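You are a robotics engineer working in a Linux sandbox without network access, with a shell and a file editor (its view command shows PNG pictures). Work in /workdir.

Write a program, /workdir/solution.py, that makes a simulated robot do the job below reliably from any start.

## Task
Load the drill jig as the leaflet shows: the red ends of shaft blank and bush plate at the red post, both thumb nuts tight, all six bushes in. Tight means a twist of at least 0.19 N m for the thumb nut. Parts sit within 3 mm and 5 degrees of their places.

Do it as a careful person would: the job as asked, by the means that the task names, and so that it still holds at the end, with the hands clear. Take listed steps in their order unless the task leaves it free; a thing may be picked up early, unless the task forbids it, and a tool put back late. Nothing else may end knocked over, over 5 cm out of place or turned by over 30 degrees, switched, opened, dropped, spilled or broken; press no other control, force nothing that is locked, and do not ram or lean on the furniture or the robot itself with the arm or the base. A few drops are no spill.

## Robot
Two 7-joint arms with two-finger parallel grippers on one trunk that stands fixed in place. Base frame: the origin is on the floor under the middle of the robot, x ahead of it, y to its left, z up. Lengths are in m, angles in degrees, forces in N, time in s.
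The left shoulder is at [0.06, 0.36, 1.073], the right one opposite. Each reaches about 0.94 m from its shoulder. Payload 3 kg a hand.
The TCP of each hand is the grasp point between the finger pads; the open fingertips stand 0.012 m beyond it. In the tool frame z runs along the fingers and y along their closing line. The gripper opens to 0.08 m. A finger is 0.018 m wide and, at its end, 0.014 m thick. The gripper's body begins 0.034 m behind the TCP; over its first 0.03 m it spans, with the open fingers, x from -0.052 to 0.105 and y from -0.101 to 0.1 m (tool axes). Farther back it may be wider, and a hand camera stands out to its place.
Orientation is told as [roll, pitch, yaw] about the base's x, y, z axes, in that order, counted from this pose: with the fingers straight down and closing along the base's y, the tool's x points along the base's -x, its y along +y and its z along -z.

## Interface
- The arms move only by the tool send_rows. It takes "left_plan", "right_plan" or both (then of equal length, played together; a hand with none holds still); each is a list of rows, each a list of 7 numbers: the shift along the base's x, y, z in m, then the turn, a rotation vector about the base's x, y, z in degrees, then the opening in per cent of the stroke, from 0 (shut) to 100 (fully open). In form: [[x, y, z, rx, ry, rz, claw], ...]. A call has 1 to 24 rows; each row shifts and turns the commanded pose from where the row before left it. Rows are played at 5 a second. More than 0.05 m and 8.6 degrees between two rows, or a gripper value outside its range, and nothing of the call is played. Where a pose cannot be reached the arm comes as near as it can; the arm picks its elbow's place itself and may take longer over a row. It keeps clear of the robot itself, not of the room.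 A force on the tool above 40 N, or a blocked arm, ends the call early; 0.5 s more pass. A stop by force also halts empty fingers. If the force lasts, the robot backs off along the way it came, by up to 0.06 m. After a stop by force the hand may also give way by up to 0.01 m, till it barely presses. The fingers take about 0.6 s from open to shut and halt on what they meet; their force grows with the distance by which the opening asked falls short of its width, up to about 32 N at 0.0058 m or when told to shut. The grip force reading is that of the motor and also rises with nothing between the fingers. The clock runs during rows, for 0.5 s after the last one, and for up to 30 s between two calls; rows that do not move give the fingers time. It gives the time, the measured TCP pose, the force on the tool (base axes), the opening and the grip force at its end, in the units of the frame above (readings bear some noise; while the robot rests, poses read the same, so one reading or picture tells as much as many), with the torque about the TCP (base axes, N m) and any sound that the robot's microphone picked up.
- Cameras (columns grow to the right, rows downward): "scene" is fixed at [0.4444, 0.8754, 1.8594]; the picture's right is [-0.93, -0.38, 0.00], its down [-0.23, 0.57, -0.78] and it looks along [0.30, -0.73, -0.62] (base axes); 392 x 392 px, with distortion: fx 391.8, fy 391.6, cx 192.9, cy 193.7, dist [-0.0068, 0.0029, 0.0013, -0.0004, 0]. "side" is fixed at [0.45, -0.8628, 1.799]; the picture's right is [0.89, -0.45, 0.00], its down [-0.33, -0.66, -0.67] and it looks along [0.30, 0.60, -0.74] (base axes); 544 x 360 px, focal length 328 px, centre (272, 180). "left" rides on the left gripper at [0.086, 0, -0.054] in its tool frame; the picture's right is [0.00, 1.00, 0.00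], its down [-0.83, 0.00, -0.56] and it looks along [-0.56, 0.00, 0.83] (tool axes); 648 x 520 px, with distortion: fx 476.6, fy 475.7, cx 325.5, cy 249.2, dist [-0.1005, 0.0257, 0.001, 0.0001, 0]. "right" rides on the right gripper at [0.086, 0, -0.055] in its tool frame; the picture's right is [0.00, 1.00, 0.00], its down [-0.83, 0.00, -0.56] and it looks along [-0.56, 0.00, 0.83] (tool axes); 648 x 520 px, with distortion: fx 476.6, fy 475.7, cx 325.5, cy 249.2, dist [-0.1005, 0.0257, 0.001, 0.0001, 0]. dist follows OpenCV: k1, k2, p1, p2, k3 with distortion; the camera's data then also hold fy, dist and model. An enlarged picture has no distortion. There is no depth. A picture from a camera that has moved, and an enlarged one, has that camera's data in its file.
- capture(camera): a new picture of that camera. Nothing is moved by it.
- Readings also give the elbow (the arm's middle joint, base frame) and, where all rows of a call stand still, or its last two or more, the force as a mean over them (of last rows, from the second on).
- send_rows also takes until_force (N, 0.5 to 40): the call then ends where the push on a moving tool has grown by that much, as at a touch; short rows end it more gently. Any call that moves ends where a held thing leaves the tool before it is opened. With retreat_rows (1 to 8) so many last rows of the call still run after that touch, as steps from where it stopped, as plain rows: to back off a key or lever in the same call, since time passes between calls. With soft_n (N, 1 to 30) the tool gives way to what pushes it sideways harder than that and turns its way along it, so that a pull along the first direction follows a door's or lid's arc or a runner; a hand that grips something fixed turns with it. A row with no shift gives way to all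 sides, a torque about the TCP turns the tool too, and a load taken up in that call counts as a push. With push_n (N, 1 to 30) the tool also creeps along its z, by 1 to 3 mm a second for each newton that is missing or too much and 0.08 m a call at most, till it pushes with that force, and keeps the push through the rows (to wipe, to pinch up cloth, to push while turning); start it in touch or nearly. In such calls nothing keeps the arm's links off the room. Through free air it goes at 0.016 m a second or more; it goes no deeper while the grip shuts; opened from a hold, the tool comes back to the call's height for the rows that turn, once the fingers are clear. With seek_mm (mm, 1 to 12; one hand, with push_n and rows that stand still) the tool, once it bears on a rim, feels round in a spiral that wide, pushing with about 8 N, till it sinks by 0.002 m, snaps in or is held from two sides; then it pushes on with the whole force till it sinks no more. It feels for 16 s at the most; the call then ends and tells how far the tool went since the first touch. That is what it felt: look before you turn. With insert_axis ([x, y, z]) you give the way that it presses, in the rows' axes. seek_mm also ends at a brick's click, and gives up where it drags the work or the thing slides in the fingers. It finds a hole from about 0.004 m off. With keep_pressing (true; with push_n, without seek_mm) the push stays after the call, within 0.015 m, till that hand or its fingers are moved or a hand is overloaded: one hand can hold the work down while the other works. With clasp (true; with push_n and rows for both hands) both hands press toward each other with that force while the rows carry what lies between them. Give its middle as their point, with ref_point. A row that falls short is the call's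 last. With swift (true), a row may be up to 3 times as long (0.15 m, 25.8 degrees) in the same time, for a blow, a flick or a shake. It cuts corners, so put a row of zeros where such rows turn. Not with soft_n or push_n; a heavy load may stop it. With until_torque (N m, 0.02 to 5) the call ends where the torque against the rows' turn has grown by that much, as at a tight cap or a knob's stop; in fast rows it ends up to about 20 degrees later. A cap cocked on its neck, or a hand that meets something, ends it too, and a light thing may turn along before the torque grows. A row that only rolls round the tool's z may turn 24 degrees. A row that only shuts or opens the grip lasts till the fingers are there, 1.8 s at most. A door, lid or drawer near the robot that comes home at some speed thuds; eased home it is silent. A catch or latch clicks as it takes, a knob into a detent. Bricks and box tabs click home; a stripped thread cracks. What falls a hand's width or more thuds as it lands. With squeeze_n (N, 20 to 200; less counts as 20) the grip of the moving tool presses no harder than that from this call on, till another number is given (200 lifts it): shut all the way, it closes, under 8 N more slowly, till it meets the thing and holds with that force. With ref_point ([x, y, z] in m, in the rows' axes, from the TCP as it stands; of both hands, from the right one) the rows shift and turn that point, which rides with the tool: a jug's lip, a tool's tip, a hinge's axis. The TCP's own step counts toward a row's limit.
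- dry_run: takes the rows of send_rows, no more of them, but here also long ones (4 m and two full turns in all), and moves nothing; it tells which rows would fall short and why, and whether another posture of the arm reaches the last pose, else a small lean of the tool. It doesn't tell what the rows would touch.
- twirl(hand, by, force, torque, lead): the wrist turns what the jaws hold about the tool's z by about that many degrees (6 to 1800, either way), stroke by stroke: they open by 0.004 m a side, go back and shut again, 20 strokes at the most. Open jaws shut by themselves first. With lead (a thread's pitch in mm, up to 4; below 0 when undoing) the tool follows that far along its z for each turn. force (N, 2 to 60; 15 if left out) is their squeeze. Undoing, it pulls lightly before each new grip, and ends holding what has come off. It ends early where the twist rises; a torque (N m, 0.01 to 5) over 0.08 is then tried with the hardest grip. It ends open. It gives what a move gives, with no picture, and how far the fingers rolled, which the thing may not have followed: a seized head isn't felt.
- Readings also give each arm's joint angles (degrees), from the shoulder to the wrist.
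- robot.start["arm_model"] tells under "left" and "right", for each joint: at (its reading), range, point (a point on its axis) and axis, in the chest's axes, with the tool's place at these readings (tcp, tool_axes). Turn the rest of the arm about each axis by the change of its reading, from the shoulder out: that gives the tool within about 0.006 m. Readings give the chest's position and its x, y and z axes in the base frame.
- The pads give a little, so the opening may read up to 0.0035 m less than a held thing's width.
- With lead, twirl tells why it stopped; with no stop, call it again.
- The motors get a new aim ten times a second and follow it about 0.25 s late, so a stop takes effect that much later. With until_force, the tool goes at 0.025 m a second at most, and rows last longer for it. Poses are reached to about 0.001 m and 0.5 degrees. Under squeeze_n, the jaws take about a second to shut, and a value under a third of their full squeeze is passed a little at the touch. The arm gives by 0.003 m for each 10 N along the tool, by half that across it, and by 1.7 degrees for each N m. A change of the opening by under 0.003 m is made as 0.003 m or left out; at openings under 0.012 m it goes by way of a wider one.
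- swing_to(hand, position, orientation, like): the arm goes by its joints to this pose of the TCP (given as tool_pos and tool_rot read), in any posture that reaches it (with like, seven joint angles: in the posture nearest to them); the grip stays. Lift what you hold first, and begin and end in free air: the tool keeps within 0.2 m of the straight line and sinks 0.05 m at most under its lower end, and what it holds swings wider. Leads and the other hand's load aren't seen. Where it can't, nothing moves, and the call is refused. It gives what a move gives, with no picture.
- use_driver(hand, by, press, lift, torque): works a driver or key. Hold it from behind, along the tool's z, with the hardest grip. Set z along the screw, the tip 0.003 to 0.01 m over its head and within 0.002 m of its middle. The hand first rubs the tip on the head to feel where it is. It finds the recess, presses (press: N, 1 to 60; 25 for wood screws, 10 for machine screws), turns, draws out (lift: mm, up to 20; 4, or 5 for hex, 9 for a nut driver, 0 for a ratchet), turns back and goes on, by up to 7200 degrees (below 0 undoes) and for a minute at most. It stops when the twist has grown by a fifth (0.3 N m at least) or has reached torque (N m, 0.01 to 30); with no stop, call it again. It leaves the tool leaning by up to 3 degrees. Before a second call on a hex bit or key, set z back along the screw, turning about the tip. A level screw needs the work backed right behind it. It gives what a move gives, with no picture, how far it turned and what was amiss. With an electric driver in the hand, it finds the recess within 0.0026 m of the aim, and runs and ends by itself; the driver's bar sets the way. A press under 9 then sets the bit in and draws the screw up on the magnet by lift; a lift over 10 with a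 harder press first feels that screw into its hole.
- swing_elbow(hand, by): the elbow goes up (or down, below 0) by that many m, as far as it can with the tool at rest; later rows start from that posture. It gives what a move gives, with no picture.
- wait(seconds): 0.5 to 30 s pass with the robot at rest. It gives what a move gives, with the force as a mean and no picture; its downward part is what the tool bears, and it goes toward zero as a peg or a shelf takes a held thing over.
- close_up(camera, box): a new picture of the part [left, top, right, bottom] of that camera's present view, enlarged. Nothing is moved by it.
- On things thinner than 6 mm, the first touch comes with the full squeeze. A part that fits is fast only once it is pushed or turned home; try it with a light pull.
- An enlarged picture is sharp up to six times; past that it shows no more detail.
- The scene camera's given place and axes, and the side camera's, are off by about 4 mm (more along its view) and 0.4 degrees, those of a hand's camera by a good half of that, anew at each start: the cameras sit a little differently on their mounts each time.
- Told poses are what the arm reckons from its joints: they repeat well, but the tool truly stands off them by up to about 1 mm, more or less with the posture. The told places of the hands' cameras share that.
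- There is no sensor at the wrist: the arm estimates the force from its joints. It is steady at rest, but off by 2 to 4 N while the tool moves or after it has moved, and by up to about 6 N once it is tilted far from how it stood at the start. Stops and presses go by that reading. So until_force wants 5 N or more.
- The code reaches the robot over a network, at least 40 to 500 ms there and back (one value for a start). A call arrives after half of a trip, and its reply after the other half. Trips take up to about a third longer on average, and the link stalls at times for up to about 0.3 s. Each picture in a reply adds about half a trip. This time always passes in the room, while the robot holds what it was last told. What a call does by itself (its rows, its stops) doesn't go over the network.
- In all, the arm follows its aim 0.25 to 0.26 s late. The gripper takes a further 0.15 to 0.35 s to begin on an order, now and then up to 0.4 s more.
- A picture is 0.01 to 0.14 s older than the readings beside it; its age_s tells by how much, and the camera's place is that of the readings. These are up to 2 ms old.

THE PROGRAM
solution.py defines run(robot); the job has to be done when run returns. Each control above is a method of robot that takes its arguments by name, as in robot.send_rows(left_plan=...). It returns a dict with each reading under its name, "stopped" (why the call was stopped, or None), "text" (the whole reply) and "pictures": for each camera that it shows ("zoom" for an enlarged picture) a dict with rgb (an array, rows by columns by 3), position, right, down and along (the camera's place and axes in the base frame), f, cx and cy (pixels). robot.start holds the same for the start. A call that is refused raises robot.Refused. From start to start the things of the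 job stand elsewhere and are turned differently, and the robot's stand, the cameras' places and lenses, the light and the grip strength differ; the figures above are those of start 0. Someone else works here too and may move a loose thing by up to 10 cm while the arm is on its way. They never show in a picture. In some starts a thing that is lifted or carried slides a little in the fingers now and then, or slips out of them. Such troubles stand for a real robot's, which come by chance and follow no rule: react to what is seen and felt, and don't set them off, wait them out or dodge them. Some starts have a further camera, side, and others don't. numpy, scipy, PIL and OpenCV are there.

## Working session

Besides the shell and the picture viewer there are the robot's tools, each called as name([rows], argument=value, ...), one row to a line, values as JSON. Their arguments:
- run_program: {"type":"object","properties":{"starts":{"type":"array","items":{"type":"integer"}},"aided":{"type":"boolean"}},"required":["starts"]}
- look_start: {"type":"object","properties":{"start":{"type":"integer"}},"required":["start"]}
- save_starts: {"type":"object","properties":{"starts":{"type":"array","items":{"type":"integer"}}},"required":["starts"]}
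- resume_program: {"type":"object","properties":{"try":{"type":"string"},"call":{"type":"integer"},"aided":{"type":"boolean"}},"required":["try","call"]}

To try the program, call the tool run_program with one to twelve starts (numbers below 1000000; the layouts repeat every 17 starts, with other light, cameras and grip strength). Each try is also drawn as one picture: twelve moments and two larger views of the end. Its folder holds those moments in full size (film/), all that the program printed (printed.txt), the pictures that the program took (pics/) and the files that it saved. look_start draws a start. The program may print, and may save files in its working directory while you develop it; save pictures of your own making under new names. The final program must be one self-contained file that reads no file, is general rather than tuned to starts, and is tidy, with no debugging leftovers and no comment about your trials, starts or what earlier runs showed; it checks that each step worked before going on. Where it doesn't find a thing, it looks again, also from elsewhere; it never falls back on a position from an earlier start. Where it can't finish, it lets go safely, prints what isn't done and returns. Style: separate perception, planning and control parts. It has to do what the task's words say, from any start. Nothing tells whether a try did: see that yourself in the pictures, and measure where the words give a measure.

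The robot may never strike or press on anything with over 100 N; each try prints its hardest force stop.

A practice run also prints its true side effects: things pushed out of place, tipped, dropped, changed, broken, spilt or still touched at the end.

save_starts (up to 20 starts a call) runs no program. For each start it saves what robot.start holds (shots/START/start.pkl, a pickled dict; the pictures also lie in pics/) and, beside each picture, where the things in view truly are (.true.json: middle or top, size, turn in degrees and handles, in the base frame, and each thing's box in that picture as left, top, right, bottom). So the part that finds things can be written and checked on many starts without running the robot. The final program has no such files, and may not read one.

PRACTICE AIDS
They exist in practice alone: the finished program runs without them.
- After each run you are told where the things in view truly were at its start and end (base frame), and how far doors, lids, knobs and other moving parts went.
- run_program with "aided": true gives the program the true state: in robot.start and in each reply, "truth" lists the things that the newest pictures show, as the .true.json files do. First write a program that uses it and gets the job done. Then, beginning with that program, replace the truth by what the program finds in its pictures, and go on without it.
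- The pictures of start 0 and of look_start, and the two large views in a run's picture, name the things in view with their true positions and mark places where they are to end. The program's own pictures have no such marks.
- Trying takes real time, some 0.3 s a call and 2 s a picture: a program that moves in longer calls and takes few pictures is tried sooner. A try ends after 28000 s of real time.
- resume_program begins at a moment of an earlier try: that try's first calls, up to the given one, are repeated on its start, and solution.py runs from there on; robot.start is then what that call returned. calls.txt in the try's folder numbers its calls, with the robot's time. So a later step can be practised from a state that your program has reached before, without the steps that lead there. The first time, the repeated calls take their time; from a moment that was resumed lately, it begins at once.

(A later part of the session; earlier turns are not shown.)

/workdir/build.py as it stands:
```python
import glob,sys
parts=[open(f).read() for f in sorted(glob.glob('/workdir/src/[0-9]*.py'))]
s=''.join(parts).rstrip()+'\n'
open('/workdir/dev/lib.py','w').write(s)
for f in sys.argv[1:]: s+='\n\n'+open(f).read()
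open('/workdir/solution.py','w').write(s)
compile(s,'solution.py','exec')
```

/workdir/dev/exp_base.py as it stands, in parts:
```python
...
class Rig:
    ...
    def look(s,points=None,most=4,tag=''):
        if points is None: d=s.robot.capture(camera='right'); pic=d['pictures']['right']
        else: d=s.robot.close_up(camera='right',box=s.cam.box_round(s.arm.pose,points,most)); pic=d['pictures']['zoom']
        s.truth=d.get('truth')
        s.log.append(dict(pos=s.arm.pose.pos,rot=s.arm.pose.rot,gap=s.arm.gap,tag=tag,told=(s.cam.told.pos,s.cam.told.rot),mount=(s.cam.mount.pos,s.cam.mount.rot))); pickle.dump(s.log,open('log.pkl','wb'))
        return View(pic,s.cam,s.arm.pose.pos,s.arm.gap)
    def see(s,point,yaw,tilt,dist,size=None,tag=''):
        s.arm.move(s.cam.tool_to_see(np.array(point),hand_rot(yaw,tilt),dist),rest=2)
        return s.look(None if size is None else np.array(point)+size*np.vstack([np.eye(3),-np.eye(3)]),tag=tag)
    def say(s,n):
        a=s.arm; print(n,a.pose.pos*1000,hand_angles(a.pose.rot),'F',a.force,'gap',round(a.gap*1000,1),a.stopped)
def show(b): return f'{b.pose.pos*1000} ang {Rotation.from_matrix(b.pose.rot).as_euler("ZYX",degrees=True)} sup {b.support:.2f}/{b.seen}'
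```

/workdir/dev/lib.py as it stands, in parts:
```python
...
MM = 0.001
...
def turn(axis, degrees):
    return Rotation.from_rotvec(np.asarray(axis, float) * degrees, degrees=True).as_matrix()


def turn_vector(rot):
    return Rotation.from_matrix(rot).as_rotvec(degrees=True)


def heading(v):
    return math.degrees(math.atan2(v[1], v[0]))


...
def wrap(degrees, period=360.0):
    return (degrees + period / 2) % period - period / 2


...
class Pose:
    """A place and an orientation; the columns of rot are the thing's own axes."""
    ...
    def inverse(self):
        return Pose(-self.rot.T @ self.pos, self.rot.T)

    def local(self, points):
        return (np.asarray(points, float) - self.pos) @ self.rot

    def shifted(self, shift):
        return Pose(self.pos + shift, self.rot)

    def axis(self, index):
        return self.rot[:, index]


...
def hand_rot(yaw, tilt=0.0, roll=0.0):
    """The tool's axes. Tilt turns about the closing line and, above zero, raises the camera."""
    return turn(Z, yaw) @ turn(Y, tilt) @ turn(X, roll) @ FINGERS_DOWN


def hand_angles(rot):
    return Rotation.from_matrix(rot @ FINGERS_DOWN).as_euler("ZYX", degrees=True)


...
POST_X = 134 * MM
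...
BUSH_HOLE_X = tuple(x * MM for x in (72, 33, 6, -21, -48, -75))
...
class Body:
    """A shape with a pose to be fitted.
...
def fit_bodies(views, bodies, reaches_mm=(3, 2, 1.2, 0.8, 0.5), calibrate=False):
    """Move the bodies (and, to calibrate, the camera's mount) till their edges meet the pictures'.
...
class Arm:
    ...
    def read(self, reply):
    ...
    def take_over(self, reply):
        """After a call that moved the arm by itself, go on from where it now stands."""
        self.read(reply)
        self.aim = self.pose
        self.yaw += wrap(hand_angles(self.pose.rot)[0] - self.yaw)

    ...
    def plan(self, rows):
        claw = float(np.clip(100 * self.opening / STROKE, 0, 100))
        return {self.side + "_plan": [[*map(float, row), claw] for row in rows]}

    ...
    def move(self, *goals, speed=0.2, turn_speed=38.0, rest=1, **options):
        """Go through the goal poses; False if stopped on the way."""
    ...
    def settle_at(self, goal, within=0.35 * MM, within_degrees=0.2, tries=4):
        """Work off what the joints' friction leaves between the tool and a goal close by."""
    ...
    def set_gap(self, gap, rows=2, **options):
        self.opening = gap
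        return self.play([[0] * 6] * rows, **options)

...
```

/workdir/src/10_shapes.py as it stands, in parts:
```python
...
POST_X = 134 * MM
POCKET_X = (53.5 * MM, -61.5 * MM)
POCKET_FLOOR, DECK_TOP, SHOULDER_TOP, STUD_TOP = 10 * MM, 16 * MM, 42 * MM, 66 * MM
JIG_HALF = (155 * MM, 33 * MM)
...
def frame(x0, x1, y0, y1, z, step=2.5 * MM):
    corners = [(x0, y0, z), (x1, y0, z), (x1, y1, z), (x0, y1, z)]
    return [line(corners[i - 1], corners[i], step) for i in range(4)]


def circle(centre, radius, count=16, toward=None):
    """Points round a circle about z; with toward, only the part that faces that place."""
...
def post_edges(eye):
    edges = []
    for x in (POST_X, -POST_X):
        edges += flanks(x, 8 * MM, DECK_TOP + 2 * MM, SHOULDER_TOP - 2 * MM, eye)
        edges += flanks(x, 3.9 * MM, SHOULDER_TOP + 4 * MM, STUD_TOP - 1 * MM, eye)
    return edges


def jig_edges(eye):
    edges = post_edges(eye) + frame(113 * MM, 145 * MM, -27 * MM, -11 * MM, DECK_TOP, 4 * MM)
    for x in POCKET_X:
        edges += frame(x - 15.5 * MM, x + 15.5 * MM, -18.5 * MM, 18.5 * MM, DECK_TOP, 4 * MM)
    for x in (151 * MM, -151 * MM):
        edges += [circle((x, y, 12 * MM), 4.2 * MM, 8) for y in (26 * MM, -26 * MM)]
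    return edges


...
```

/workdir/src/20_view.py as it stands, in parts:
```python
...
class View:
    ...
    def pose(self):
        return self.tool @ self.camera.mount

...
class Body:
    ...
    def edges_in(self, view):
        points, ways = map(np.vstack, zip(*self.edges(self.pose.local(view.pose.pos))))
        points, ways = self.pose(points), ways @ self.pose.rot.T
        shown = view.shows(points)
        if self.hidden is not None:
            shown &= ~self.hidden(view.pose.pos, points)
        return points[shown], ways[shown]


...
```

View /workdir/dev/t.png

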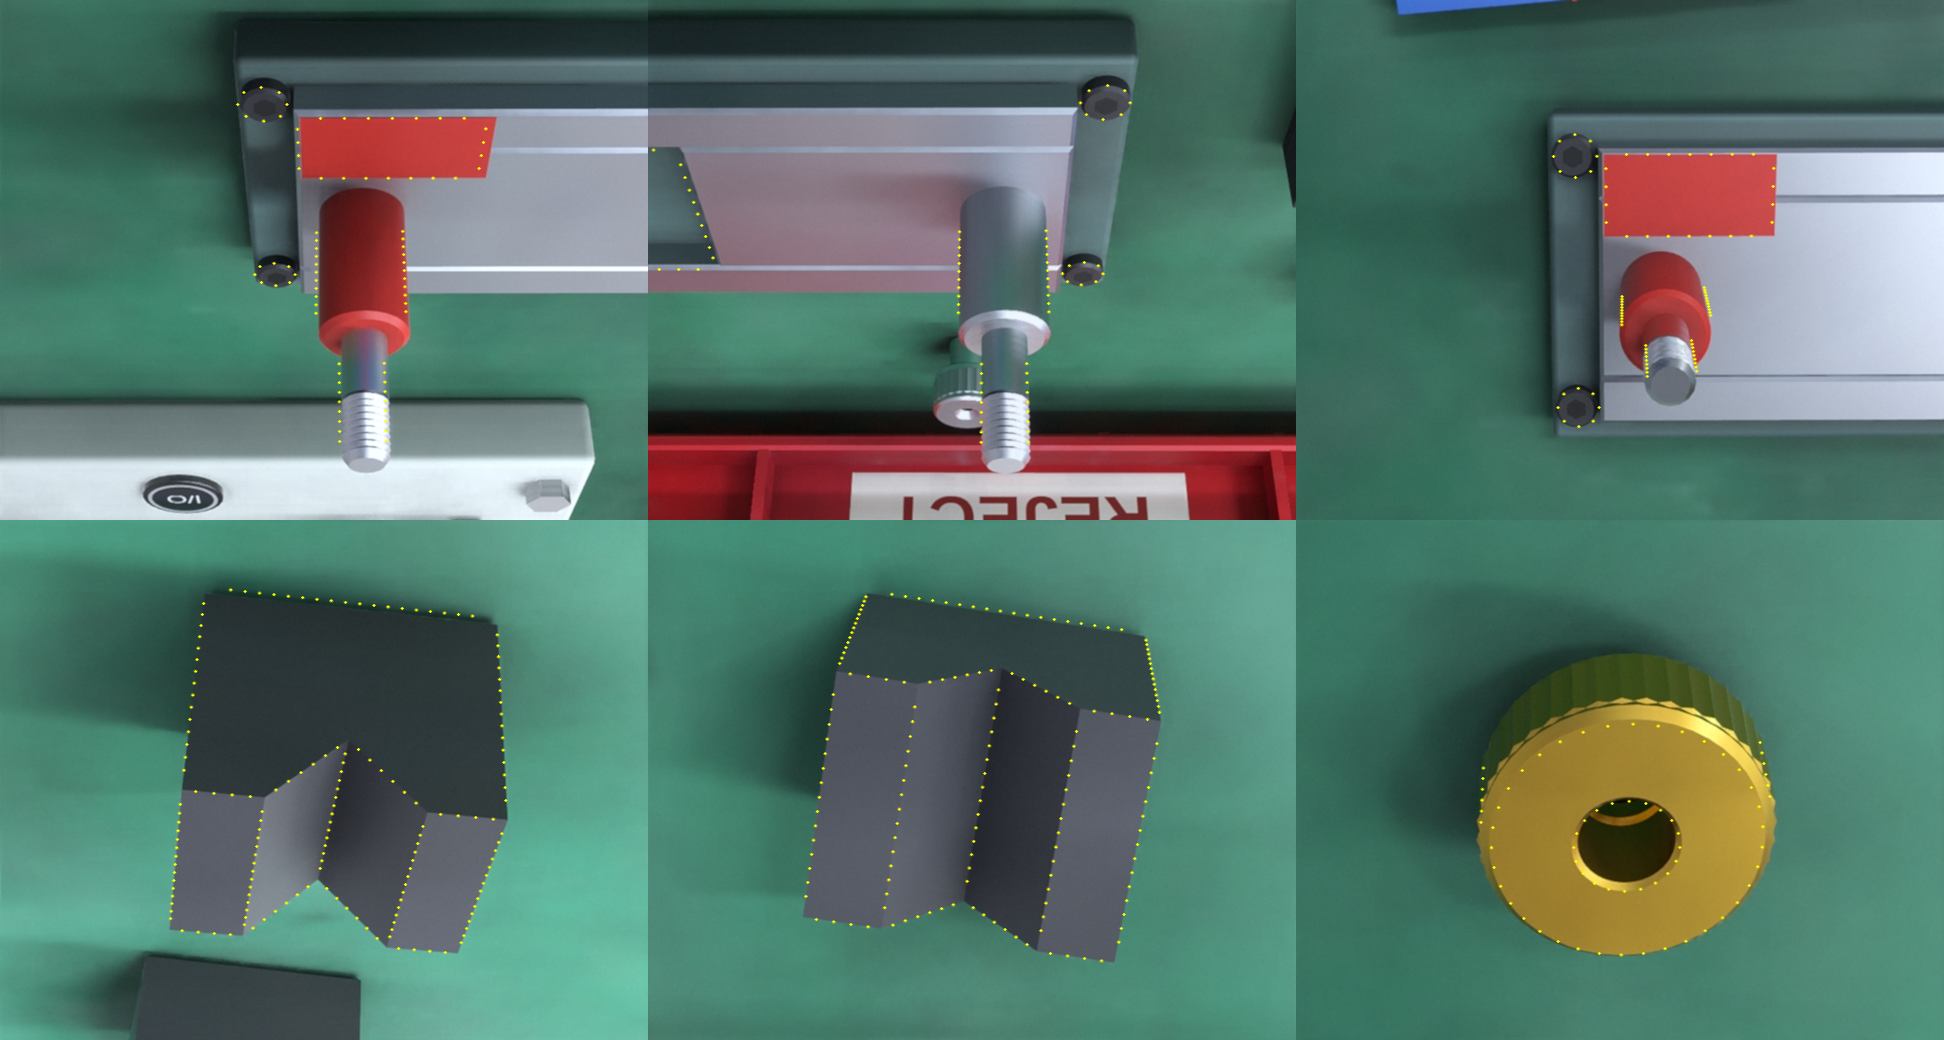

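```bash
cd /workdir; python3 - <<'E'
s=open('src/20_view.py').read()
s=s.replace("""        points, ways = map(np.vstack, zip(*self.edges(self.pose.local(view.pose.pos))))
""","""        edges = self.edges(self.pose.local(view.pose.pos)) + [np.empty((2, 0, 3))]
        points, ways = map(np.vstack, zip(*edges))
""")
open('src/20_view.py','w').write(s)
E
python3 build.py; cd dev; python3 m6.py
```

```text
[ 621.94 -230.17  800.37] ang [-89.97   0.     0.  ] sup 0.71/1370 [ 540.74 -266.85  800.2 ] ang [-85.1   0.    0. ] sup 0.83/786 [ 87.49  -0.15 -59.68] [ 0.02  0.04 -0.08]
post r7.5 [-0.3  0.5  0. ] 0.74 66
post r8 [0.09 0.05 0.  ] 1.0 66
stud r3.8 [-0.14 -0.01  0.  ] 0.8 60
stud r4 [0.04 0.07 0.  ] 0.98 60
top r2.8 [0.03 0.14 1.05] 0.76 83
top r3 [0.09 0.07 1.39] 0.83 83
top r3.2 [0.   0.22 1.43] 0.73 83
shoulder r6 [ 0.74 -1.04  1.99] 0.42 96
shoulder r6.5 [0.07 0.29 0.26] 0.34 96
post r7.5 [ 0.34 -0.06  0.  ] 0.79 66
post r8 [-0.13  0.32  0.  ] 1.0 66
stud r3.8 [0.05 0.48 0.  ] 0.87 60
stud r4 [-0.14  0.32  0.  ] 0.98 60
top r2.8 [-0.06  0.3   1.01] 0.7 84
top r3 [-0.11  0.24  1.39] 0.83 83
top r3.2 [0.03 0.04 1.8 ] 0.82 83
shoulder r6 [ 0.98 -0.01  1.09] 0.39 96
shoulder r6.5 [0.13 0.34 0.36] 0.4 96
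```

View /workdir/dev/t.png

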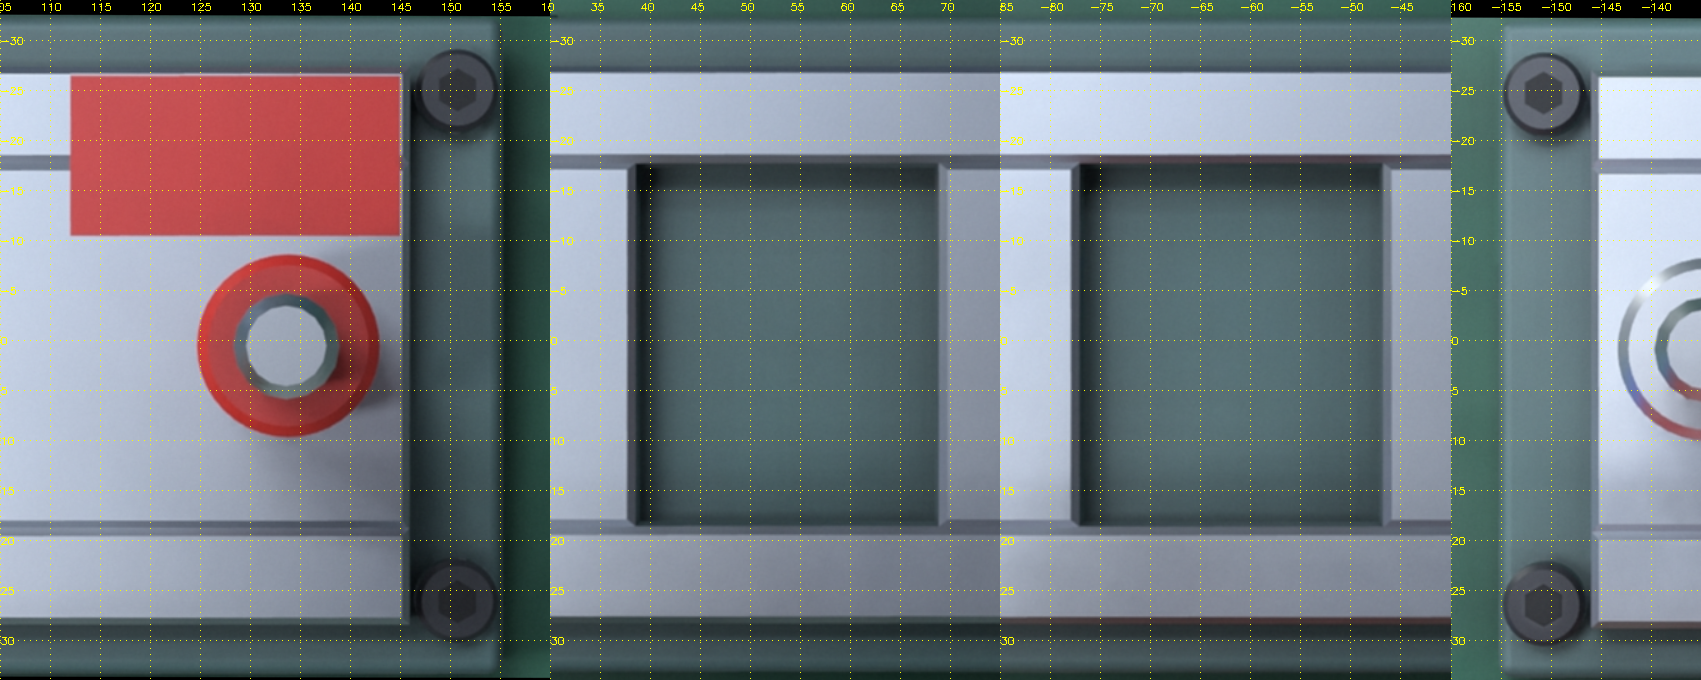

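```bash
cd /workdir; python3 - <<'E'
s=open('src/10_shapes.py').read()
s=s.replace("(53.5 * MM, -61.5 * MM)","(53.7 * MM, -61.7 * MM)").replace("42 * MM, 66 * MM","43 * MM, 68 * MM").replace("frame(113 * MM, 145","frame(112 * MM, 145").replace("3.9 * MM, SHOULDER_TOP + 4 * MM, STUD_TOP - 1 * MM, eye)","4 * MM, SHOULDER_TOP + 2 * MM, STUD_TOP - 2 * MM, eye)\n        edges.append(circle((x, 0, STUD_TOP), 3 * MM, 12))").replace("(x, y, 12 * MM), 4.2","(x, y, 12.5 * MM), 4.2")
open('src/10_shapes.py','w').write(s)
E
cat >> dev/exp_base.py <<'E'
def truth_of(robot,name):
    return [t for t in robot.start['truth'] if t['name']==name]
def calibrate(g,jig0,plate0):
    T=(jig0.pos+plate0.pos)/2+0.015*Z
    V=[g.see(T,y,t,d) for y,t,d in ((0,34,.26),(-85,5,.24),(0,0,.24),(90,5,.24),(180,28,.26))]
    jig=Body(jig_edges,jig0,[.01,.01,.01,0,0,3]); pl=Body(plate_edges,plate0,[.01,.01,.01,0,0,3])
    fit_bodies(V,[jig,pl],(6,5,4,3,2,1.2,.8,.5),calibrate=True); print(show(jig),show(pl),g.cam.mount.pos*1000)
    return jig.pose,pl.pose
E
cat > dev/exp2.py <<'E'
def run(robot):
    g=Rig(robot); a=g.arm
    vees=truth_of(robot,'vee block'); pt=truth_of(robot,'bush plate')[0]; sh=truth_of(robot,'shaft blank')[0]
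    g.left.move(Pose([0.38,0.45,1.2],hand_rot(0)))
    jig,plate=calibrate(g,Pose([sh['centre'][0]+.148,sh['centre'][1],0.8],turn(Z,-90)),Pose([*pt['centre'][:2],0.8],turn(Z,pt['yaw'])))
    for k,t in enumerate(vees):
        yaw=wrap(t['yaw'],180)
        v=g.see(t['centre'],yaw,10,0.17,0.035)
        b=Body(vee_edges,Pose([*t['centre'][:2],jig.pos[2]],turn(Z,yaw)),[.01,.01,.001,0,0,10]); fit_bodies([v],[b]); print(show(b))
        grasp=Pose(b.pose([0,0,.026]),hand_rot(heading(b.pose.axis(0))))
        a.opening=.054; a.move(grasp.shifted(.04*Z)); a.move(grasp,speed=.05); g.say('at')
        a.set_gap(0,3); g.say('shut')
        a.move(grasp.shifted(.07*Z),speed=.08); g.say('up')
        hold=grasp.inverse()@b.pose
        seat=jig@Pose([POCKET_X[k],0,POCKET_FLOOR],turn(Z,180*k))
        goal=seat@hold.inverse()
        a.move(goal.shifted(.06*Z)); a.move(goal.shifted(.025*Z),speed=.08,rest=2)
        v=g.look(tag='held')
        b=Body(vee_edges,a.pose@hold,[.003,.003,.003,3,3,3]); fit_bodies([v],[b]); h=v.tool.inverse()@b.pose; print('held',h.pos*1000,turn_vector(h.rot@hold.rot.T),b.support,b.seen)
        j=Body(jig_edges,jig,[.002,.002,.0005,0,0,0.1]); fit_bodies([v],[j],(1.5,1,.6,.4)); print('jig',show(j))
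        for off in ([(0,0),(.5,0),(1,0),(0,1),(1.5,0),(0,0)] if k==0 else [(2,1),(0,0)]):
            o=np.array([*off,0])*MM
            a.move(goal.shifted(o+.009*Z),speed=.04); a.settle_at(goal.shifted(o+.009*Z)); print(off,'above',(a.pose.pos-goal.pos)*1000,a.force)
            if off==(2,1):
                t0=a.text.split()[1]
                a.take_over(robot.send_rows(**a.plan([[0]*6]*3),push_n=10,seek_mm=4)); print(t0,a.text)
            else: a.move(goal.shifted(o-.002*Z),speed=.01,until_force=8)
            print('   down',(a.pose.pos-goal.pos)*1000,a.force,a.stopped,[l for l in a.text.split('\n') if 'sound' in l or 'hear' in l])
        a.set_gap(.05,3); a.move(goal.shifted(.06*Z),speed=.08)
        v=g.look(); print([t for t in g.truth if t['name']=='vee block'])
E
python3 build.py dev/exp_base.py dev/exp2.py
```

```text
(no output)
```

run_program(starts=[0], aided=true)

```text
start 0: the program ran to its end; ended at 119 s after 71 calls; force stops 0; side effects: none; picture: runs/007_start0/film.png
truly, at the start (base frame, m): vee block middle [0.543, -0.488, 0.815], turned -9.0 degrees; vee block middle [0.632, -0.508, 0.815], turned -13.0 degrees; shaft blank middle [0.474, -0.23, 0.819], turned 90.0 degrees; bush plate middle [0.541, -0.266, 0.806], turned -85.0 degrees; drill bush middle [0.534, 0.01, 0.815], turned -90.0 degrees; drill bush middle [0.489, -0.054, 0.81], turned 127.0 degrees; drill bush middle [0.609, 0.091, 0.81], turned 49.0 degrees; drill bush middle [0.57, -0.026, 0.815], turned -90.0 degrees; drill bush middle [0.662, -0.018, 0.81], turned 115.0 degrees; drill bush middle [0.697, -0.103, 0.81], turned 103.0 degrees; thumb nut middle [0.444, -0.014, 0.807], turned 17.0 degrees; thumb nut middle [0.467, -0.471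, 0.807], turned -99.0 degrees; green plug middle [0.463, 0.121, 0.806], turned -180.0 degrees; red plug middle [0.494, 0.126, 0.806], turned 0.0 degrees; blue plug middle [0.521, 0.121, 0.806], turned -180.0 degrees; yellow plug middle [0.55, 0.126, 0.806], turned -180.0 degrees
truly, at the end (base frame, m): vee block middle [0.622, -0.284, 0.825], turned -90.0 degrees; vee block middle [0.622, -0.168, 0.825], turned 90.0 degrees; shaft blank middle [0.474, -0.23, 0.819], turned 90.0 degrees; bush plate middle [0.541, -0.266, 0.806], turned -85.0 degrees; drill bush middle [0.534, 0.01, 0.815], turned -90.0 degrees; drill bush middle [0.489, -0.054, 0.81], turned 127.0 degrees; drill bush middle [0.609, 0.091, 0.81], turned 49.0 degrees; drill bush middle [0.57, -0.026, 0.815], turned -90.0 degrees; drill bush middle [0.662, -0.018, 0.81], turned 115.0 degrees; drill bush middle [0.697, -0.103, 0.81], turned 103.0 degrees; thumb nut middle [0.444, -0.014, 0.807], turned 17.0 degrees; thumb nut middle [0.467, -0.471, 0.807], turned -99.0 degrees; reject crate middle [0.82, -0.09, 0.837], turned -90.0 degrees; power key of the roller stand middle [0.742, -0.41, 0.821], slid to -0.0 (shut 0.0, open 0.002); idle roller middle [0.772, -0.41, 0.85], turned to 0.0 degrees (shut 0.0, open 360.0); driven roller middle [0.798, -0.41, 0.85], turned to 0.0 degrees (shut 0.0, open 360.0)
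truly, parts that move: idle roller turns from 0 (shut) to 360 (open) degrees: 0 at the start, 0 to 0 on the way, 0 at the end; power key of the roller stand slides from 0 (shut) to 2 (open) mm: -0 at the start, -0 to -0 on the way, -0 at the end; driven roller turns from 0 (shut) to 360 (open) degrees: 0 at the start, 0 to 0 on the way, 0 at the end
 0.825], 'size': [0.03, 0.036, 0.03], 'yaw': -90.0, 'tilt': 0, 'foot_top_z': [0.81, 0.84]}, {'name': 'vee block', 'centre': [0.632, -0.508, 0.815], 'size': [0.03, 0.036, 0.03], 'yaw': -13.0, 'tilt': 0, 'foot_top_z': [0.8, 0.83]}]
[ 632.47 -508.38  799.84] ang [-13.47   0.     0.  ] sup 0.99/163
at [ 632.7 -509.   825.7] [-13.5   0.2  -0.1] F [ 0.4 -1.6  1.2] gap 54.0 None
shut [ 632.7 -508.7  825.7] [-13.4   0.2  -0.1] F [ 0.6 -1.4  0.5] gap 35.7 None
up [ 632.5 -508.7  895.7] [-13.4   0.2  -0.1] F [ 0.4 -1.5 -5. ] gap 35.7 None
held [-0.75  0.12 26.13] [-0.35 -0.9   0.  ] 0.6956521739130435 138
jig [ 621.21 -229.3   799.64] ang [-90.39   0.     0.  ] sup 0.40/70
(2, 1) above [2.2  1.18 9.26] [-0.3 -1.8 -2.1]
104.5 t: 107.5
left_tool_pos: [0.3801, 0.4503, 1.2003]
left_tool_rot: [0.0, 0.0, 0.0]
left_contact_force: [0.1, -0.6, -0.6]
left_mean force: [0.27, -0.64, -0.89]
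left_wrist_torque: [0.08, -0.17, -0.01]
left_finger_gap: 0.0802
left_finger_force: 0.1
left_joint angles: [23.1, -47.6, -26.4, 136.2, -19.2, 88.3, 5.2]
left_elbow: [-0.0951, 0.4659, 1.3409]
right_tool_pos: [0.6222, -0.1677, 0.8356]
right_tool_rot: [-0.1, 0.2, 89.1]
right_contact_force: [-0.9, -0.7, -1.6]
right_mean force: [-2.51, -1.99, 4.08]
right_wrist_torque: [0.21, -0.07, -0.17]
right_finger_gap: 0.0357
right_finger_force: 31.7
right_joint angles: [6.2, 28.7, 12.6, 117.4, -10.9, 34.9, -62.8]
right_elbow: [0.2789, -0.3181, 1.3111]
right joints allow a turn about the tool's z of: [220.0, -170.0]
the right tool went since the first touch: [-0.0021, -0.0001, -0.0057]
chest position: [0.0002, 0.0, 1.073]
chest axes: [[1.0, 0.0, -0.0001], [0.0, 1.0, 0.0], [0.0001, 0.0, 1.0]]
stopped in row 3 (right hand): it sank and bears again, or is held from two sides; the commanded pose is now the measured one
   down [-0.1   1.08  0.06] [-0.9 -0.7 -1.6] stopped in row 3 (right hand): it sank and bears again, or is held from two sides; the commanded pose is now the measured one []
(0, 0) above [ 0.2  -0.82  9.06] [ 0.4  0.  -4.2]
   down [0.4  0.08 4.96] [ 0.3 -1.1 -3. ] stopped in row 7 (right hand): the force on the tool changed by as much as was asked; the commanded pose now lies on the row's line, as far along as the tool got []
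[{'name': 'vee block', 'centre': [0.622, -0.284, 0.825], 'size': [0.03, 0.036, 0.03], 'yaw': -90.0, 'tilt': 0, 'foot_top_z': [0.81, 0.84]}, {'name': 'vee block', 'centre': [0.622, -0.168, 0.825], 'size': [0.03, 0.036, 0.03], 'yaw': 90.0, 'tilt': 0, 'foot_top_z': [0.81, 0.84]}]
```

```bash
cd /workdir; grep -v '^left_\|^chest\|^right_[je]' runs/007*/printed.txt | cut -c1-330 | head -52
```

```text
[ 621.97 -230.48  799.54] ang [-90.31   0.     0.  ] sup 0.65/958 [ 540.63 -266.37  799.77] ang [-85.52   0.     0.  ] sup 0.86/995 [ 87.18   0.34 -59.63]
[ 543.75 -488.58  799.62] ang [-9.67  0.    0.  ] sup 0.98/163
at [ 543.8 -488.6  825.7] [-9.8  0.2 -0.1] F [-0.2 -0.4 -0.3] gap 54.0 None
shut [ 543.8 -488.8  825.7] [-9.8  0.2 -0.1] F [-0.6 -1.3 -0.5] gap 35.7 None
up [ 543.1 -488.8  895.8] [-9.8  0.2 -0.1] F [ 0.5 -1.1 -4. ] gap 35.7 None
held [-0.37  0.07 26.06] [-0.17 -0.36  0.03] 0.6086956521739131 138
jig [ 622.19 -230.13  799.59] ang [-90.27   0.     0.  ] sup 0.34/94
(0, 0) above [0.02 0.18 9.46] [-0.8 -1.  -3.2]
   down [0.22 0.18 0.16] [-0.3 -1.8  2. ] None []
(0.5, 0) above [0.52 0.08 8.86] [ 0.3 -0.7 -3.3]
   down [ 0.72 -0.12  0.46] [ 0.6 -1.2  3. ] None []
(1, 0) above [0.92 0.08 9.46] [-1.  -1.8 -4.4]
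   down [ 0.62 -0.02  0.26] [ 0.3 -0.7  2.3] None []
(0, 1) above [-0.08  1.78  9.06] [ 0.8 -2.4 -3.3]
   down [-0.28  1.08  5.06] [ 0.9 -1.5 -2.9] stopped in row 7 (right hand): the force on the tool changed by as much as was asked; the commanded pose now lies on the row's line, as far along as the tool got []
(1.5, 0) above [ 1.62 -0.02  9.06] [ 0.1  0.5 -2.3]
   down [ 1.02 -0.32  4.46] [ 0.6 -0.5 -2.8] stopped in row 6 (right hand): the force on the tool changed by as much as was asked; the commanded pose now lies on the row's line, as far along as the tool got []
(0, 0) above [0.02 0.18 9.36] [ 0.1 -1.9 -3.8]
   down [0.22 0.08 0.46] [ 0.6 -1.  -2.6] stopped in row 9 (right hand): the force on the tool changed by as much as was asked; the commanded pose now lies on the row's line, as far along as the tool got []
[{'name': 'vee block', 'centre': [0.622, -0.284, 0.825], 'size': [0.03, 0.036, 0.03], 'yaw': -90.0, 'tilt': 0, 'foot_top_z': [0.81, 0.84]}, {'name': 'vee block', 'centre': [0.632, -0.508, 0.815], 'size': [0.03, 0.036, 0.03], 'yaw': -13.0, 'tilt': 0, 'foot_top_z': [0.8, 0.83]}]
[ 632.47 -508.38  799.84] ang [-13.47   0.     0.  ] sup 0.99/163
at [ 632.7 -509.   825.7] [-13.5   0.2  -0.1] F [ 0.4 -1.6  1.2] gap 54.0 None
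shut [ 632.7 -508.7  825.7] [-13.4   0.2  -0.1] F [ 0.6 -1.4  0.5] gap 35.7 None
up [ 632.5 -508.7  895.7] [-13.4   0.2  -0.1] F [ 0.4 -1.5 -5. ] gap 35.7 None
held [-0.75  0.12 26.13] [-0.35 -0.9   0.  ] 0.6956521739130435 138
jig [ 621.21 -229.3   799.64] ang [-90.39   0.     0.  ] sup 0.40/70
(2, 1) above [2.2  1.18 9.26] [-0.3 -1.8 -2.1]
104.5 t: 107.5
right_tool_pos: [0.6222, -0.1677, 0.8356]
right_tool_rot: [-0.1, 0.2, 89.1]
right_contact_force: [-0.9, -0.7, -1.6]
right_mean force: [-2.51, -1.99, 4.08]
right_wrist_torque: [0.21, -0.07, -0.17]
right_finger_gap: 0.0357
right_finger_force: 31.7
right joints allow a turn about the tool's z of: [220.0, -170.0]
the right tool went since the first touch: [-0.0021, -0.0001, -0.0057]
stopped in row 3 (right hand): it sank and bears again, or is held from two sides; the commanded pose is now the measured one
   down [-0.1   1.08  0.06] [-0.9 -0.7 -1.6] stopped in row 3 (right hand): it sank and bears again, or is held from two sides; the commanded pose is now the measured one []
(0, 0) above [ 0.2  -0.82  9.06] [ 0.4  0.  -4.2]
   down [0.4  0.08 4.96] [ 0.3 -1.1 -3. ] stopped in row 7 (right hand): the force on the tool changed by as much as was asked; the commanded pose now lies on the row's line, as far along as the tool got []
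[{'name': 'vee block', 'centre': [0.622, -0.284, 0.825], 'size': [0.03, 0.036, 0.03], 'yaw': -90.0, 'tilt': 0, 'foot_top_z': [0.81, 0.84]}, {'name': 'vee block', 'centre': [0.622, -0.168, 0.825], 'size': [0.03, 0.036, 0.03], 'yaw': 90.0, 'tilt': 0, 'foot_top_z': [0.81, 0.84]}]
```

```bash
cd /workdir; python3 - <<'E'
s=open('dev/exp_base.py').read()
s=s.replace("V=[g.see(T,y,t,d) for y,t,d in ((0,34,.26),(-85,5,.24),(0,0,.24),(90,5,.24),(180,28,.26))]","V=[g.see(T+dy*Y,y,t,d) for y,t,d,dy in ((0,34,.26,0),(-85,5,.22,-.07),(0,0,.22,.08),(90,5,.22,.08),(180,28,.24,-.07),(90,30,.22,-.08))]")
s+='''
def extra(a): return [l for l in a.text.split('\\n') if not l.startswith(('left_','right_','t:','chest','right joints'))]
'''
open('dev/exp_base.py','w').write(s)
E
cat > dev/exp3.py <<'E'
def run(robot):
    g=Rig(robot); a=g.arm
    vees=truth_of(robot,'vee block'); pt=truth_of(robot,'bush plate')[0]; sh=truth_of(robot,'shaft blank')[0]; nuts=truth_of(robot,'thumb nut'); bushes=truth_of(robot,'drill bush')
    g.left.move(Pose([0.38,0.45,1.2],hand_rot(0)))
    jig,plate=calibrate(g,Pose([sh['centre'][0]+.148,sh['centre'][1],0.8],turn(Z,-90)),Pose([*pt['centre'][:2],0.8],turn(Z,pt['yaw'])))
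    def pick(grasp,gap):
        a.opening=gap; a.move(grasp.shifted(.06*Z)); a.move(grasp,speed=.05)
        a.set_gap(0,3); at=a.pose
        a.move(grasp.shifted(.085*Z),speed=.08); g.say('up'); return at
    def down(goal,above,force=8):
        a.move(goal.shifted(above*Z),speed=.04); a.settle_at(goal.shifted(above*Z)); print('  above',(a.pose.pos-goal.pos)*1000,a.force)
        a.move(goal.shifted(-.003*Z),speed=.01,until_force=force); print('  down',(a.pose.pos-goal.pos)*1000,a.force,extra(a))
    def seek(goal,n=10):
        a.take_over(robot.send_rows(**a.plan([[0]*6]*3),push_n=n,seek_mm=4)); print('  seek',(a.pose.pos-goal.pos)*1000,extra(a))
    def tr(name): g.look(); print([(t['centre'],t['yaw'],t['tilt']) for t in g.truth if t['name']==name])
    for k,t in enumerate(vees):
        yaw=wrap(t['yaw'],180)
        v=g.see(t['centre'],yaw,10,0.17,0.035)
        b=Body(vee_edges,Pose([*t['centre'][:2],jig.pos[2]],turn(Z,yaw)),[.01,.01,.001,0,0,10]); fit_bodies([v],[b])
        hold=pick(Pose(b.pose([0,0,.026]),hand_rot(heading(b.pose.axis(0)))),.054).inverse()@b.pose
        goal=jig@Pose([POCKET_X[k],0,POCKET_FLOOR],turn(Z,180*k))@hold.inverse()
        a.move(goal.shifted(.06*Z)); down(goal,.009)
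        if a.pose.pos[2]>goal.pos[2]+.002: seek(goal)
        a.set_gap(.05,3); a.move(goal.shifted(.06*Z),speed=.08)
    V=[g.see(np.array(sh['centre'])+dy*Y,0,20,0.2) for dy in (.07,-.07)]
    b=Body(shaft_edges,Pose(sh['centre'],turn(Z,90)),[.005,.005,.002,0,0,2]); fit_bodies(V,[b]); print(show(b))
    hold=pick(Pose(b.pose([0,0,.004]),hand_rot(heading(b.pose.axis(0))-180)),.03).inverse()@b.pose
    g.look(tag='shaft')
    goal=jig@Pose([0,0,.0381])@hold.inverse()
    a.move(goal.shifted(.07*Z)); a.move(goal.shifted(.02*Z),speed=.06); g.look(tag='shaft'); down(goal,.006,5)
    a.set_gap(.03,3); a.move(goal.shifted(.06*Z),speed=.08); tr('shaft blank')
    hold=pick(Pose(plate([0,0,.014]),hand_rot(heading(plate.axis(0)))),.05).inverse()@plate
    goal=jig@Pose([0,0,SHOULDER_TOP])@hold.inverse()
    a.move(goal.shifted(.045*Z),rest=2); v=g.look(tag='plate')
    b=Body(plate_edges,a.pose@hold,[.003,.003,.003,2,2,2]); fit_bodies([v],[b]); h=v.tool.inverse()@b.pose; print('held',(h.pos-hold.pos)*1000,turn_vector(h.rot@hold.rot.T),b.support,b.seen)
    down(goal,.030,12)
    if a.pose.pos[2]>goal.pos[2]+.003: seek(goal,15)
    a.set_gap(.05,3); a.move(goal.shifted(.06*Z),speed=.08); tr('bush plate')
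    for k,t in enumerate(nuts):
        v=g.see(t['centre'],0,20,0.17,0.03)
        b=Body(nut_edges,Pose([*t['centre'][:2],jig.pos[2]]),[.01,.01,.001,0,0,0]); fit_bodies([v],[b]); print(show(b))
        hold=pick(Pose(b.pose([0,0,.015]),hand_rot(0)),.044).inverse()@b.pose
        goal=jig@Pose([POST_X*(1 if t['centre'][1]<-.25 else -1),0,STUD_TOP],turn(Z,90+90))@hold.inverse()
        a.move(goal.shifted(.02*Z),rest=2); g.look(tag='nut'); down(goal,.004,6); g.look(tag='nut'); tr('thumb nut')
        for i in range(4):
            a.take_over(robot.twirl(hand='right',by=1800,force=15,torque=0.3,lead=1.25)); print('  twirl',(a.pose.pos-goal.pos)*1000,hand_angles(a.pose.rot),a.gap,a.text.split()[1],extra(a)); tr('thumb nut')
            if i>0 and abs(a.pose.pos[2]-z)<.0007: break
            z=a.pose.pos[2]
        a.set_gap(.044,3); a.move(Pose(goal.pos+.06*Z,a.pose.rot),speed=.08)
    for k,t in enumerate(bushes[:3]):
        v=g.see(t['centre'],0,25,0.16,0.02)
        b=Body(bush_edges,Pose(np.array(t['centre'])-.01*Z),[.005,.005,.001,0,0,0]); fit_bodies([v],[b]); print(show(b))
        hold=pick(Pose(b.pose([0,0,.023]),hand_rot(0)),.03).inverse()@b.pose
        goal=jig@Pose([BUSH_HOLE_X[k],0,SHOULDER_TOP+.002],turn(Z,90+90))@hold.inverse()
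        a.move(Pose(goal.pos+.05*Z,a.pose.rot)); a.move(goal.shifted(.02*Z),rest=2); g.look(tag='bush')
        down(goal.shifted(k*0.7*MM*X),.013,8)
        if a.pose.pos[2]>goal.pos[2]+.002: seek(goal)
        a.set_gap(.03,3); a.move(goal.shifted(.05*Z),speed=.08); tr('drill bush')
E
python3 build.py dev/exp_base.py dev/exp3.py
```

```text
(no output)
```

run_program(starts=[0], aided=true)

```text
start 0: the program ran to its end; ended at 732 s after 191 calls; force stops 0; side effects: none; picture: runs/008_start0/film.png
truly, at the start (base frame, m): vee block middle [0.543, -0.488, 0.815], turned -9.0 degrees; vee block middle [0.632, -0.508, 0.815], turned -13.0 degrees; shaft blank middle [0.474, -0.23, 0.819], turned 90.0 degrees; bush plate middle [0.541, -0.266, 0.806], turned -85.0 degrees; drill bush middle [0.534, 0.01, 0.815], turned -90.0 degrees; drill bush middle [0.489, -0.054, 0.81], turned 127.0 degrees; drill bush middle [0.609, 0.091, 0.81], turned 49.0 degrees; drill bush middle [0.57, -0.026, 0.815], turned -90.0 degrees; drill bush middle [0.662, -0.018, 0.81], turned 115.0 degrees; drill bush middle [0.697, -0.103, 0.81], turned 103.0 degrees; thumb nut middle [0.444, -0.014, 0.807], turned 17.0 degrees; thumb nut middle [0.467, -0.471, 0.807], turned -99.0 degrees; green plug middle [0.463, 0.121, 0.806], turned -180.0 degrees; red plug middle [0.494, 0.126, 0.806], turned 0.0 degrees; blue plug middle [0.521, 0.121, 0.806], turned -180.0 degrees; yellow plug middle [0.55, 0.126, 0.806], turned -180.0 degrees
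truly, at the end (base frame, m): vee block middle [0.622, -0.284, 0.825], turned -90.0 degrees; vee block middle [0.622, -0.168, 0.825], turned 90.0 degrees; shaft blank middle [0.622, -0.23, 0.838], turned -90.0 degrees; bush plate middle [0.622, -0.23, 0.849], turned -90.0 degrees; drill bush middle [0.622, -0.302, 0.855], turned 0.0 degrees; drill bush middle [0.622, -0.263, 0.855], turned -142.0 degrees; drill bush middle [0.609, 0.092, 0.81], turned 49.0 degrees; drill bush middle [0.57, -0.026, 0.815], turned -90.0 degrees; drill bush middle [0.662, -0.018, 0.81], turned 115.0 degrees; drill bush middle [0.697, -0.103, 0.81], turned 103.0 degrees; thumb nut middle [0.622, -0.096, 0.862], turned 87.0 degrees; thumb nut middle [0.622, -0.364, 0.862], turned 92.0 degrees; power key of the roller stand middle [0.742, -0.41, 0.821], slid to -0.0 (shut 0.0, open 0.002); idle roller middle [0.772, -0.41, 0.85], turned to 0.0 degrees (shut 0.0, open 360.0); driven roller middle [0.798, -0.41, 0.85], turned to 0.0 degrees (shut 0.0, open 360.0); reject crate middle [0.82, -0.09, 0.837], turned -90.0 degrees
truly, parts that move: idle roller turns from 0 (shut) to 360 (open) degrees: 0 at the start, 0 to 0 on the way, 0 at the end; power key of the roller stand slides from 0 (shut) to 2 (open) mm: -0 at the start, -0 to -0 on the way, -0 at the end; driven roller turns from 0 (shut) to 360 (open) degrees: 0 at the start, 0 to 0 on the way, 0 at the end
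.0', 'strokes: 7']
[([0.622, -0.096, 0.862], 87.0, 0), ([0.622, -0.364, 0.867], -65.0, 0)]
  twirl [ 0.71  0.66 -9.9 ] [-141.     0.3   -0.3] 0.0388 517.3 ['fingers rolled: 900.0', 'strokes: 6']
[([0.622, -0.096, 0.862], 87.0, 0), ([0.622, -0.364, 0.864], 114.0, 0)]
  twirl [  0.41   0.36 -11.4 ] [-8.7  0.   0.1] 0.0388 565.1 ['fingers rolled: 407.0', 'strokes: 5', 'stopped: the twist at the wrist rose to the torque asked for']
[([0.622, -0.096, 0.862], 87.0, 0), ([0.622, -0.364, 0.862], 96.0, 0)]
  twirl [ 0.11  0.16 -8.5 ] [-138.1    0.5   -0.1] 0.0391 626.6 ['fingers rolled: 850.0', 'strokes: 6']
[([0.622, -0.096, 0.862], 87.0, 0), ([0.622, -0.364, 0.862], 92.0, 0)]
[534.  10. 805.] ang [0. 0. 0.] sup 0.00/0
up [532.9   9.4 912.2] [ 0.  -0.1 -0.3] F [-0.8 -1.1 -1.7] gap 14.8 None
  above [-0.1  -0.44 12.89] [ 0.1 -0.4  0.3]
  down [-0.1   0.06 -0.01] [-0.1  1.5  0.8] ["stopped in row 11 (right hand): the force on the tool changed by as much as was asked; the commanded pose now lies on the row's line, as far along as the tool got"]
[([0.622, -0.302, 0.855], 0.0, 0), ([0.489, -0.054, 0.81], 127.0, 0), ([0.609, 0.091, 0.81], 49.0, 0), ([0.57, -0.026, 0.815], -90.0, 0), ([0.662, -0.018, 0.81], 115.0, 0), ([0.697, -0.103, 0.81], 103.0, 0)]
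[489.04 -53.15 801.16] ang [0. 0. 0.] sup 0.86/64
up [489.4 -54.2 909.3] [-0.1  0.  -0.2] F [-1.1 -0.2 -1.5] gap 14.4 None
  above [-0.19  0.1  12.85] [-1.  -0.4 -1. ]
  down [-0.29 -0.1  10.35] [-0.9 -0.4 -1.4] ["stopped in row 6 (right hand): the force on the tool changed by as much as was asked; the commanded pose now lies on the row's line, as far along as the tool got"]
  seek [-0.29  0.3  -0.45] ['the right tool went since the first touch: [-0.0007, 0.0004, -0.0106]', 'stopped in row 3 (right hand): it sank and bears again, or is held from two sides; the commanded pose is now the measured one']
[([0.622, -0.302, 0.855], 0.0, 0), ([0.622, -0.263, 0.855], -142.0, 0), ([0.609, 0.091, 0.81], 49.0, 0), ([0.57, -0.026, 0.815], -90.0, 0), ([0.662, -0.018, 0.81], 115.0, 0), ([0.697, -0.103, 0.81], 103.0, 0)]
[608.39  91.58 801.16] ang [0. 0. 0.] sup 0.88/64
up [607.7  90.5 901.6] [ 0.   0.5 -1.4] F [-1.  -0.5 -2.5] gap 0.0 None
  above [ 0.61  0.05 13.54] [-1.9 -0.3 -1.5]
  down [ 0.61  0.25 -2.56] [-1.1 -0.9  0.6] []
[([0.622, -0.302, 0.855], 0.0, 0), ([0.622, -0.263, 0.855], -142.0, 0), ([0.609, 0.092, 0.81], 49.0, 0), ([0.57, -0.026, 0.815], -90.0, 0), ([0.662, -0.018, 0.81], 115.0, 0), ([0.697, -0.103, 0.81], 103.0, 0)]
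```

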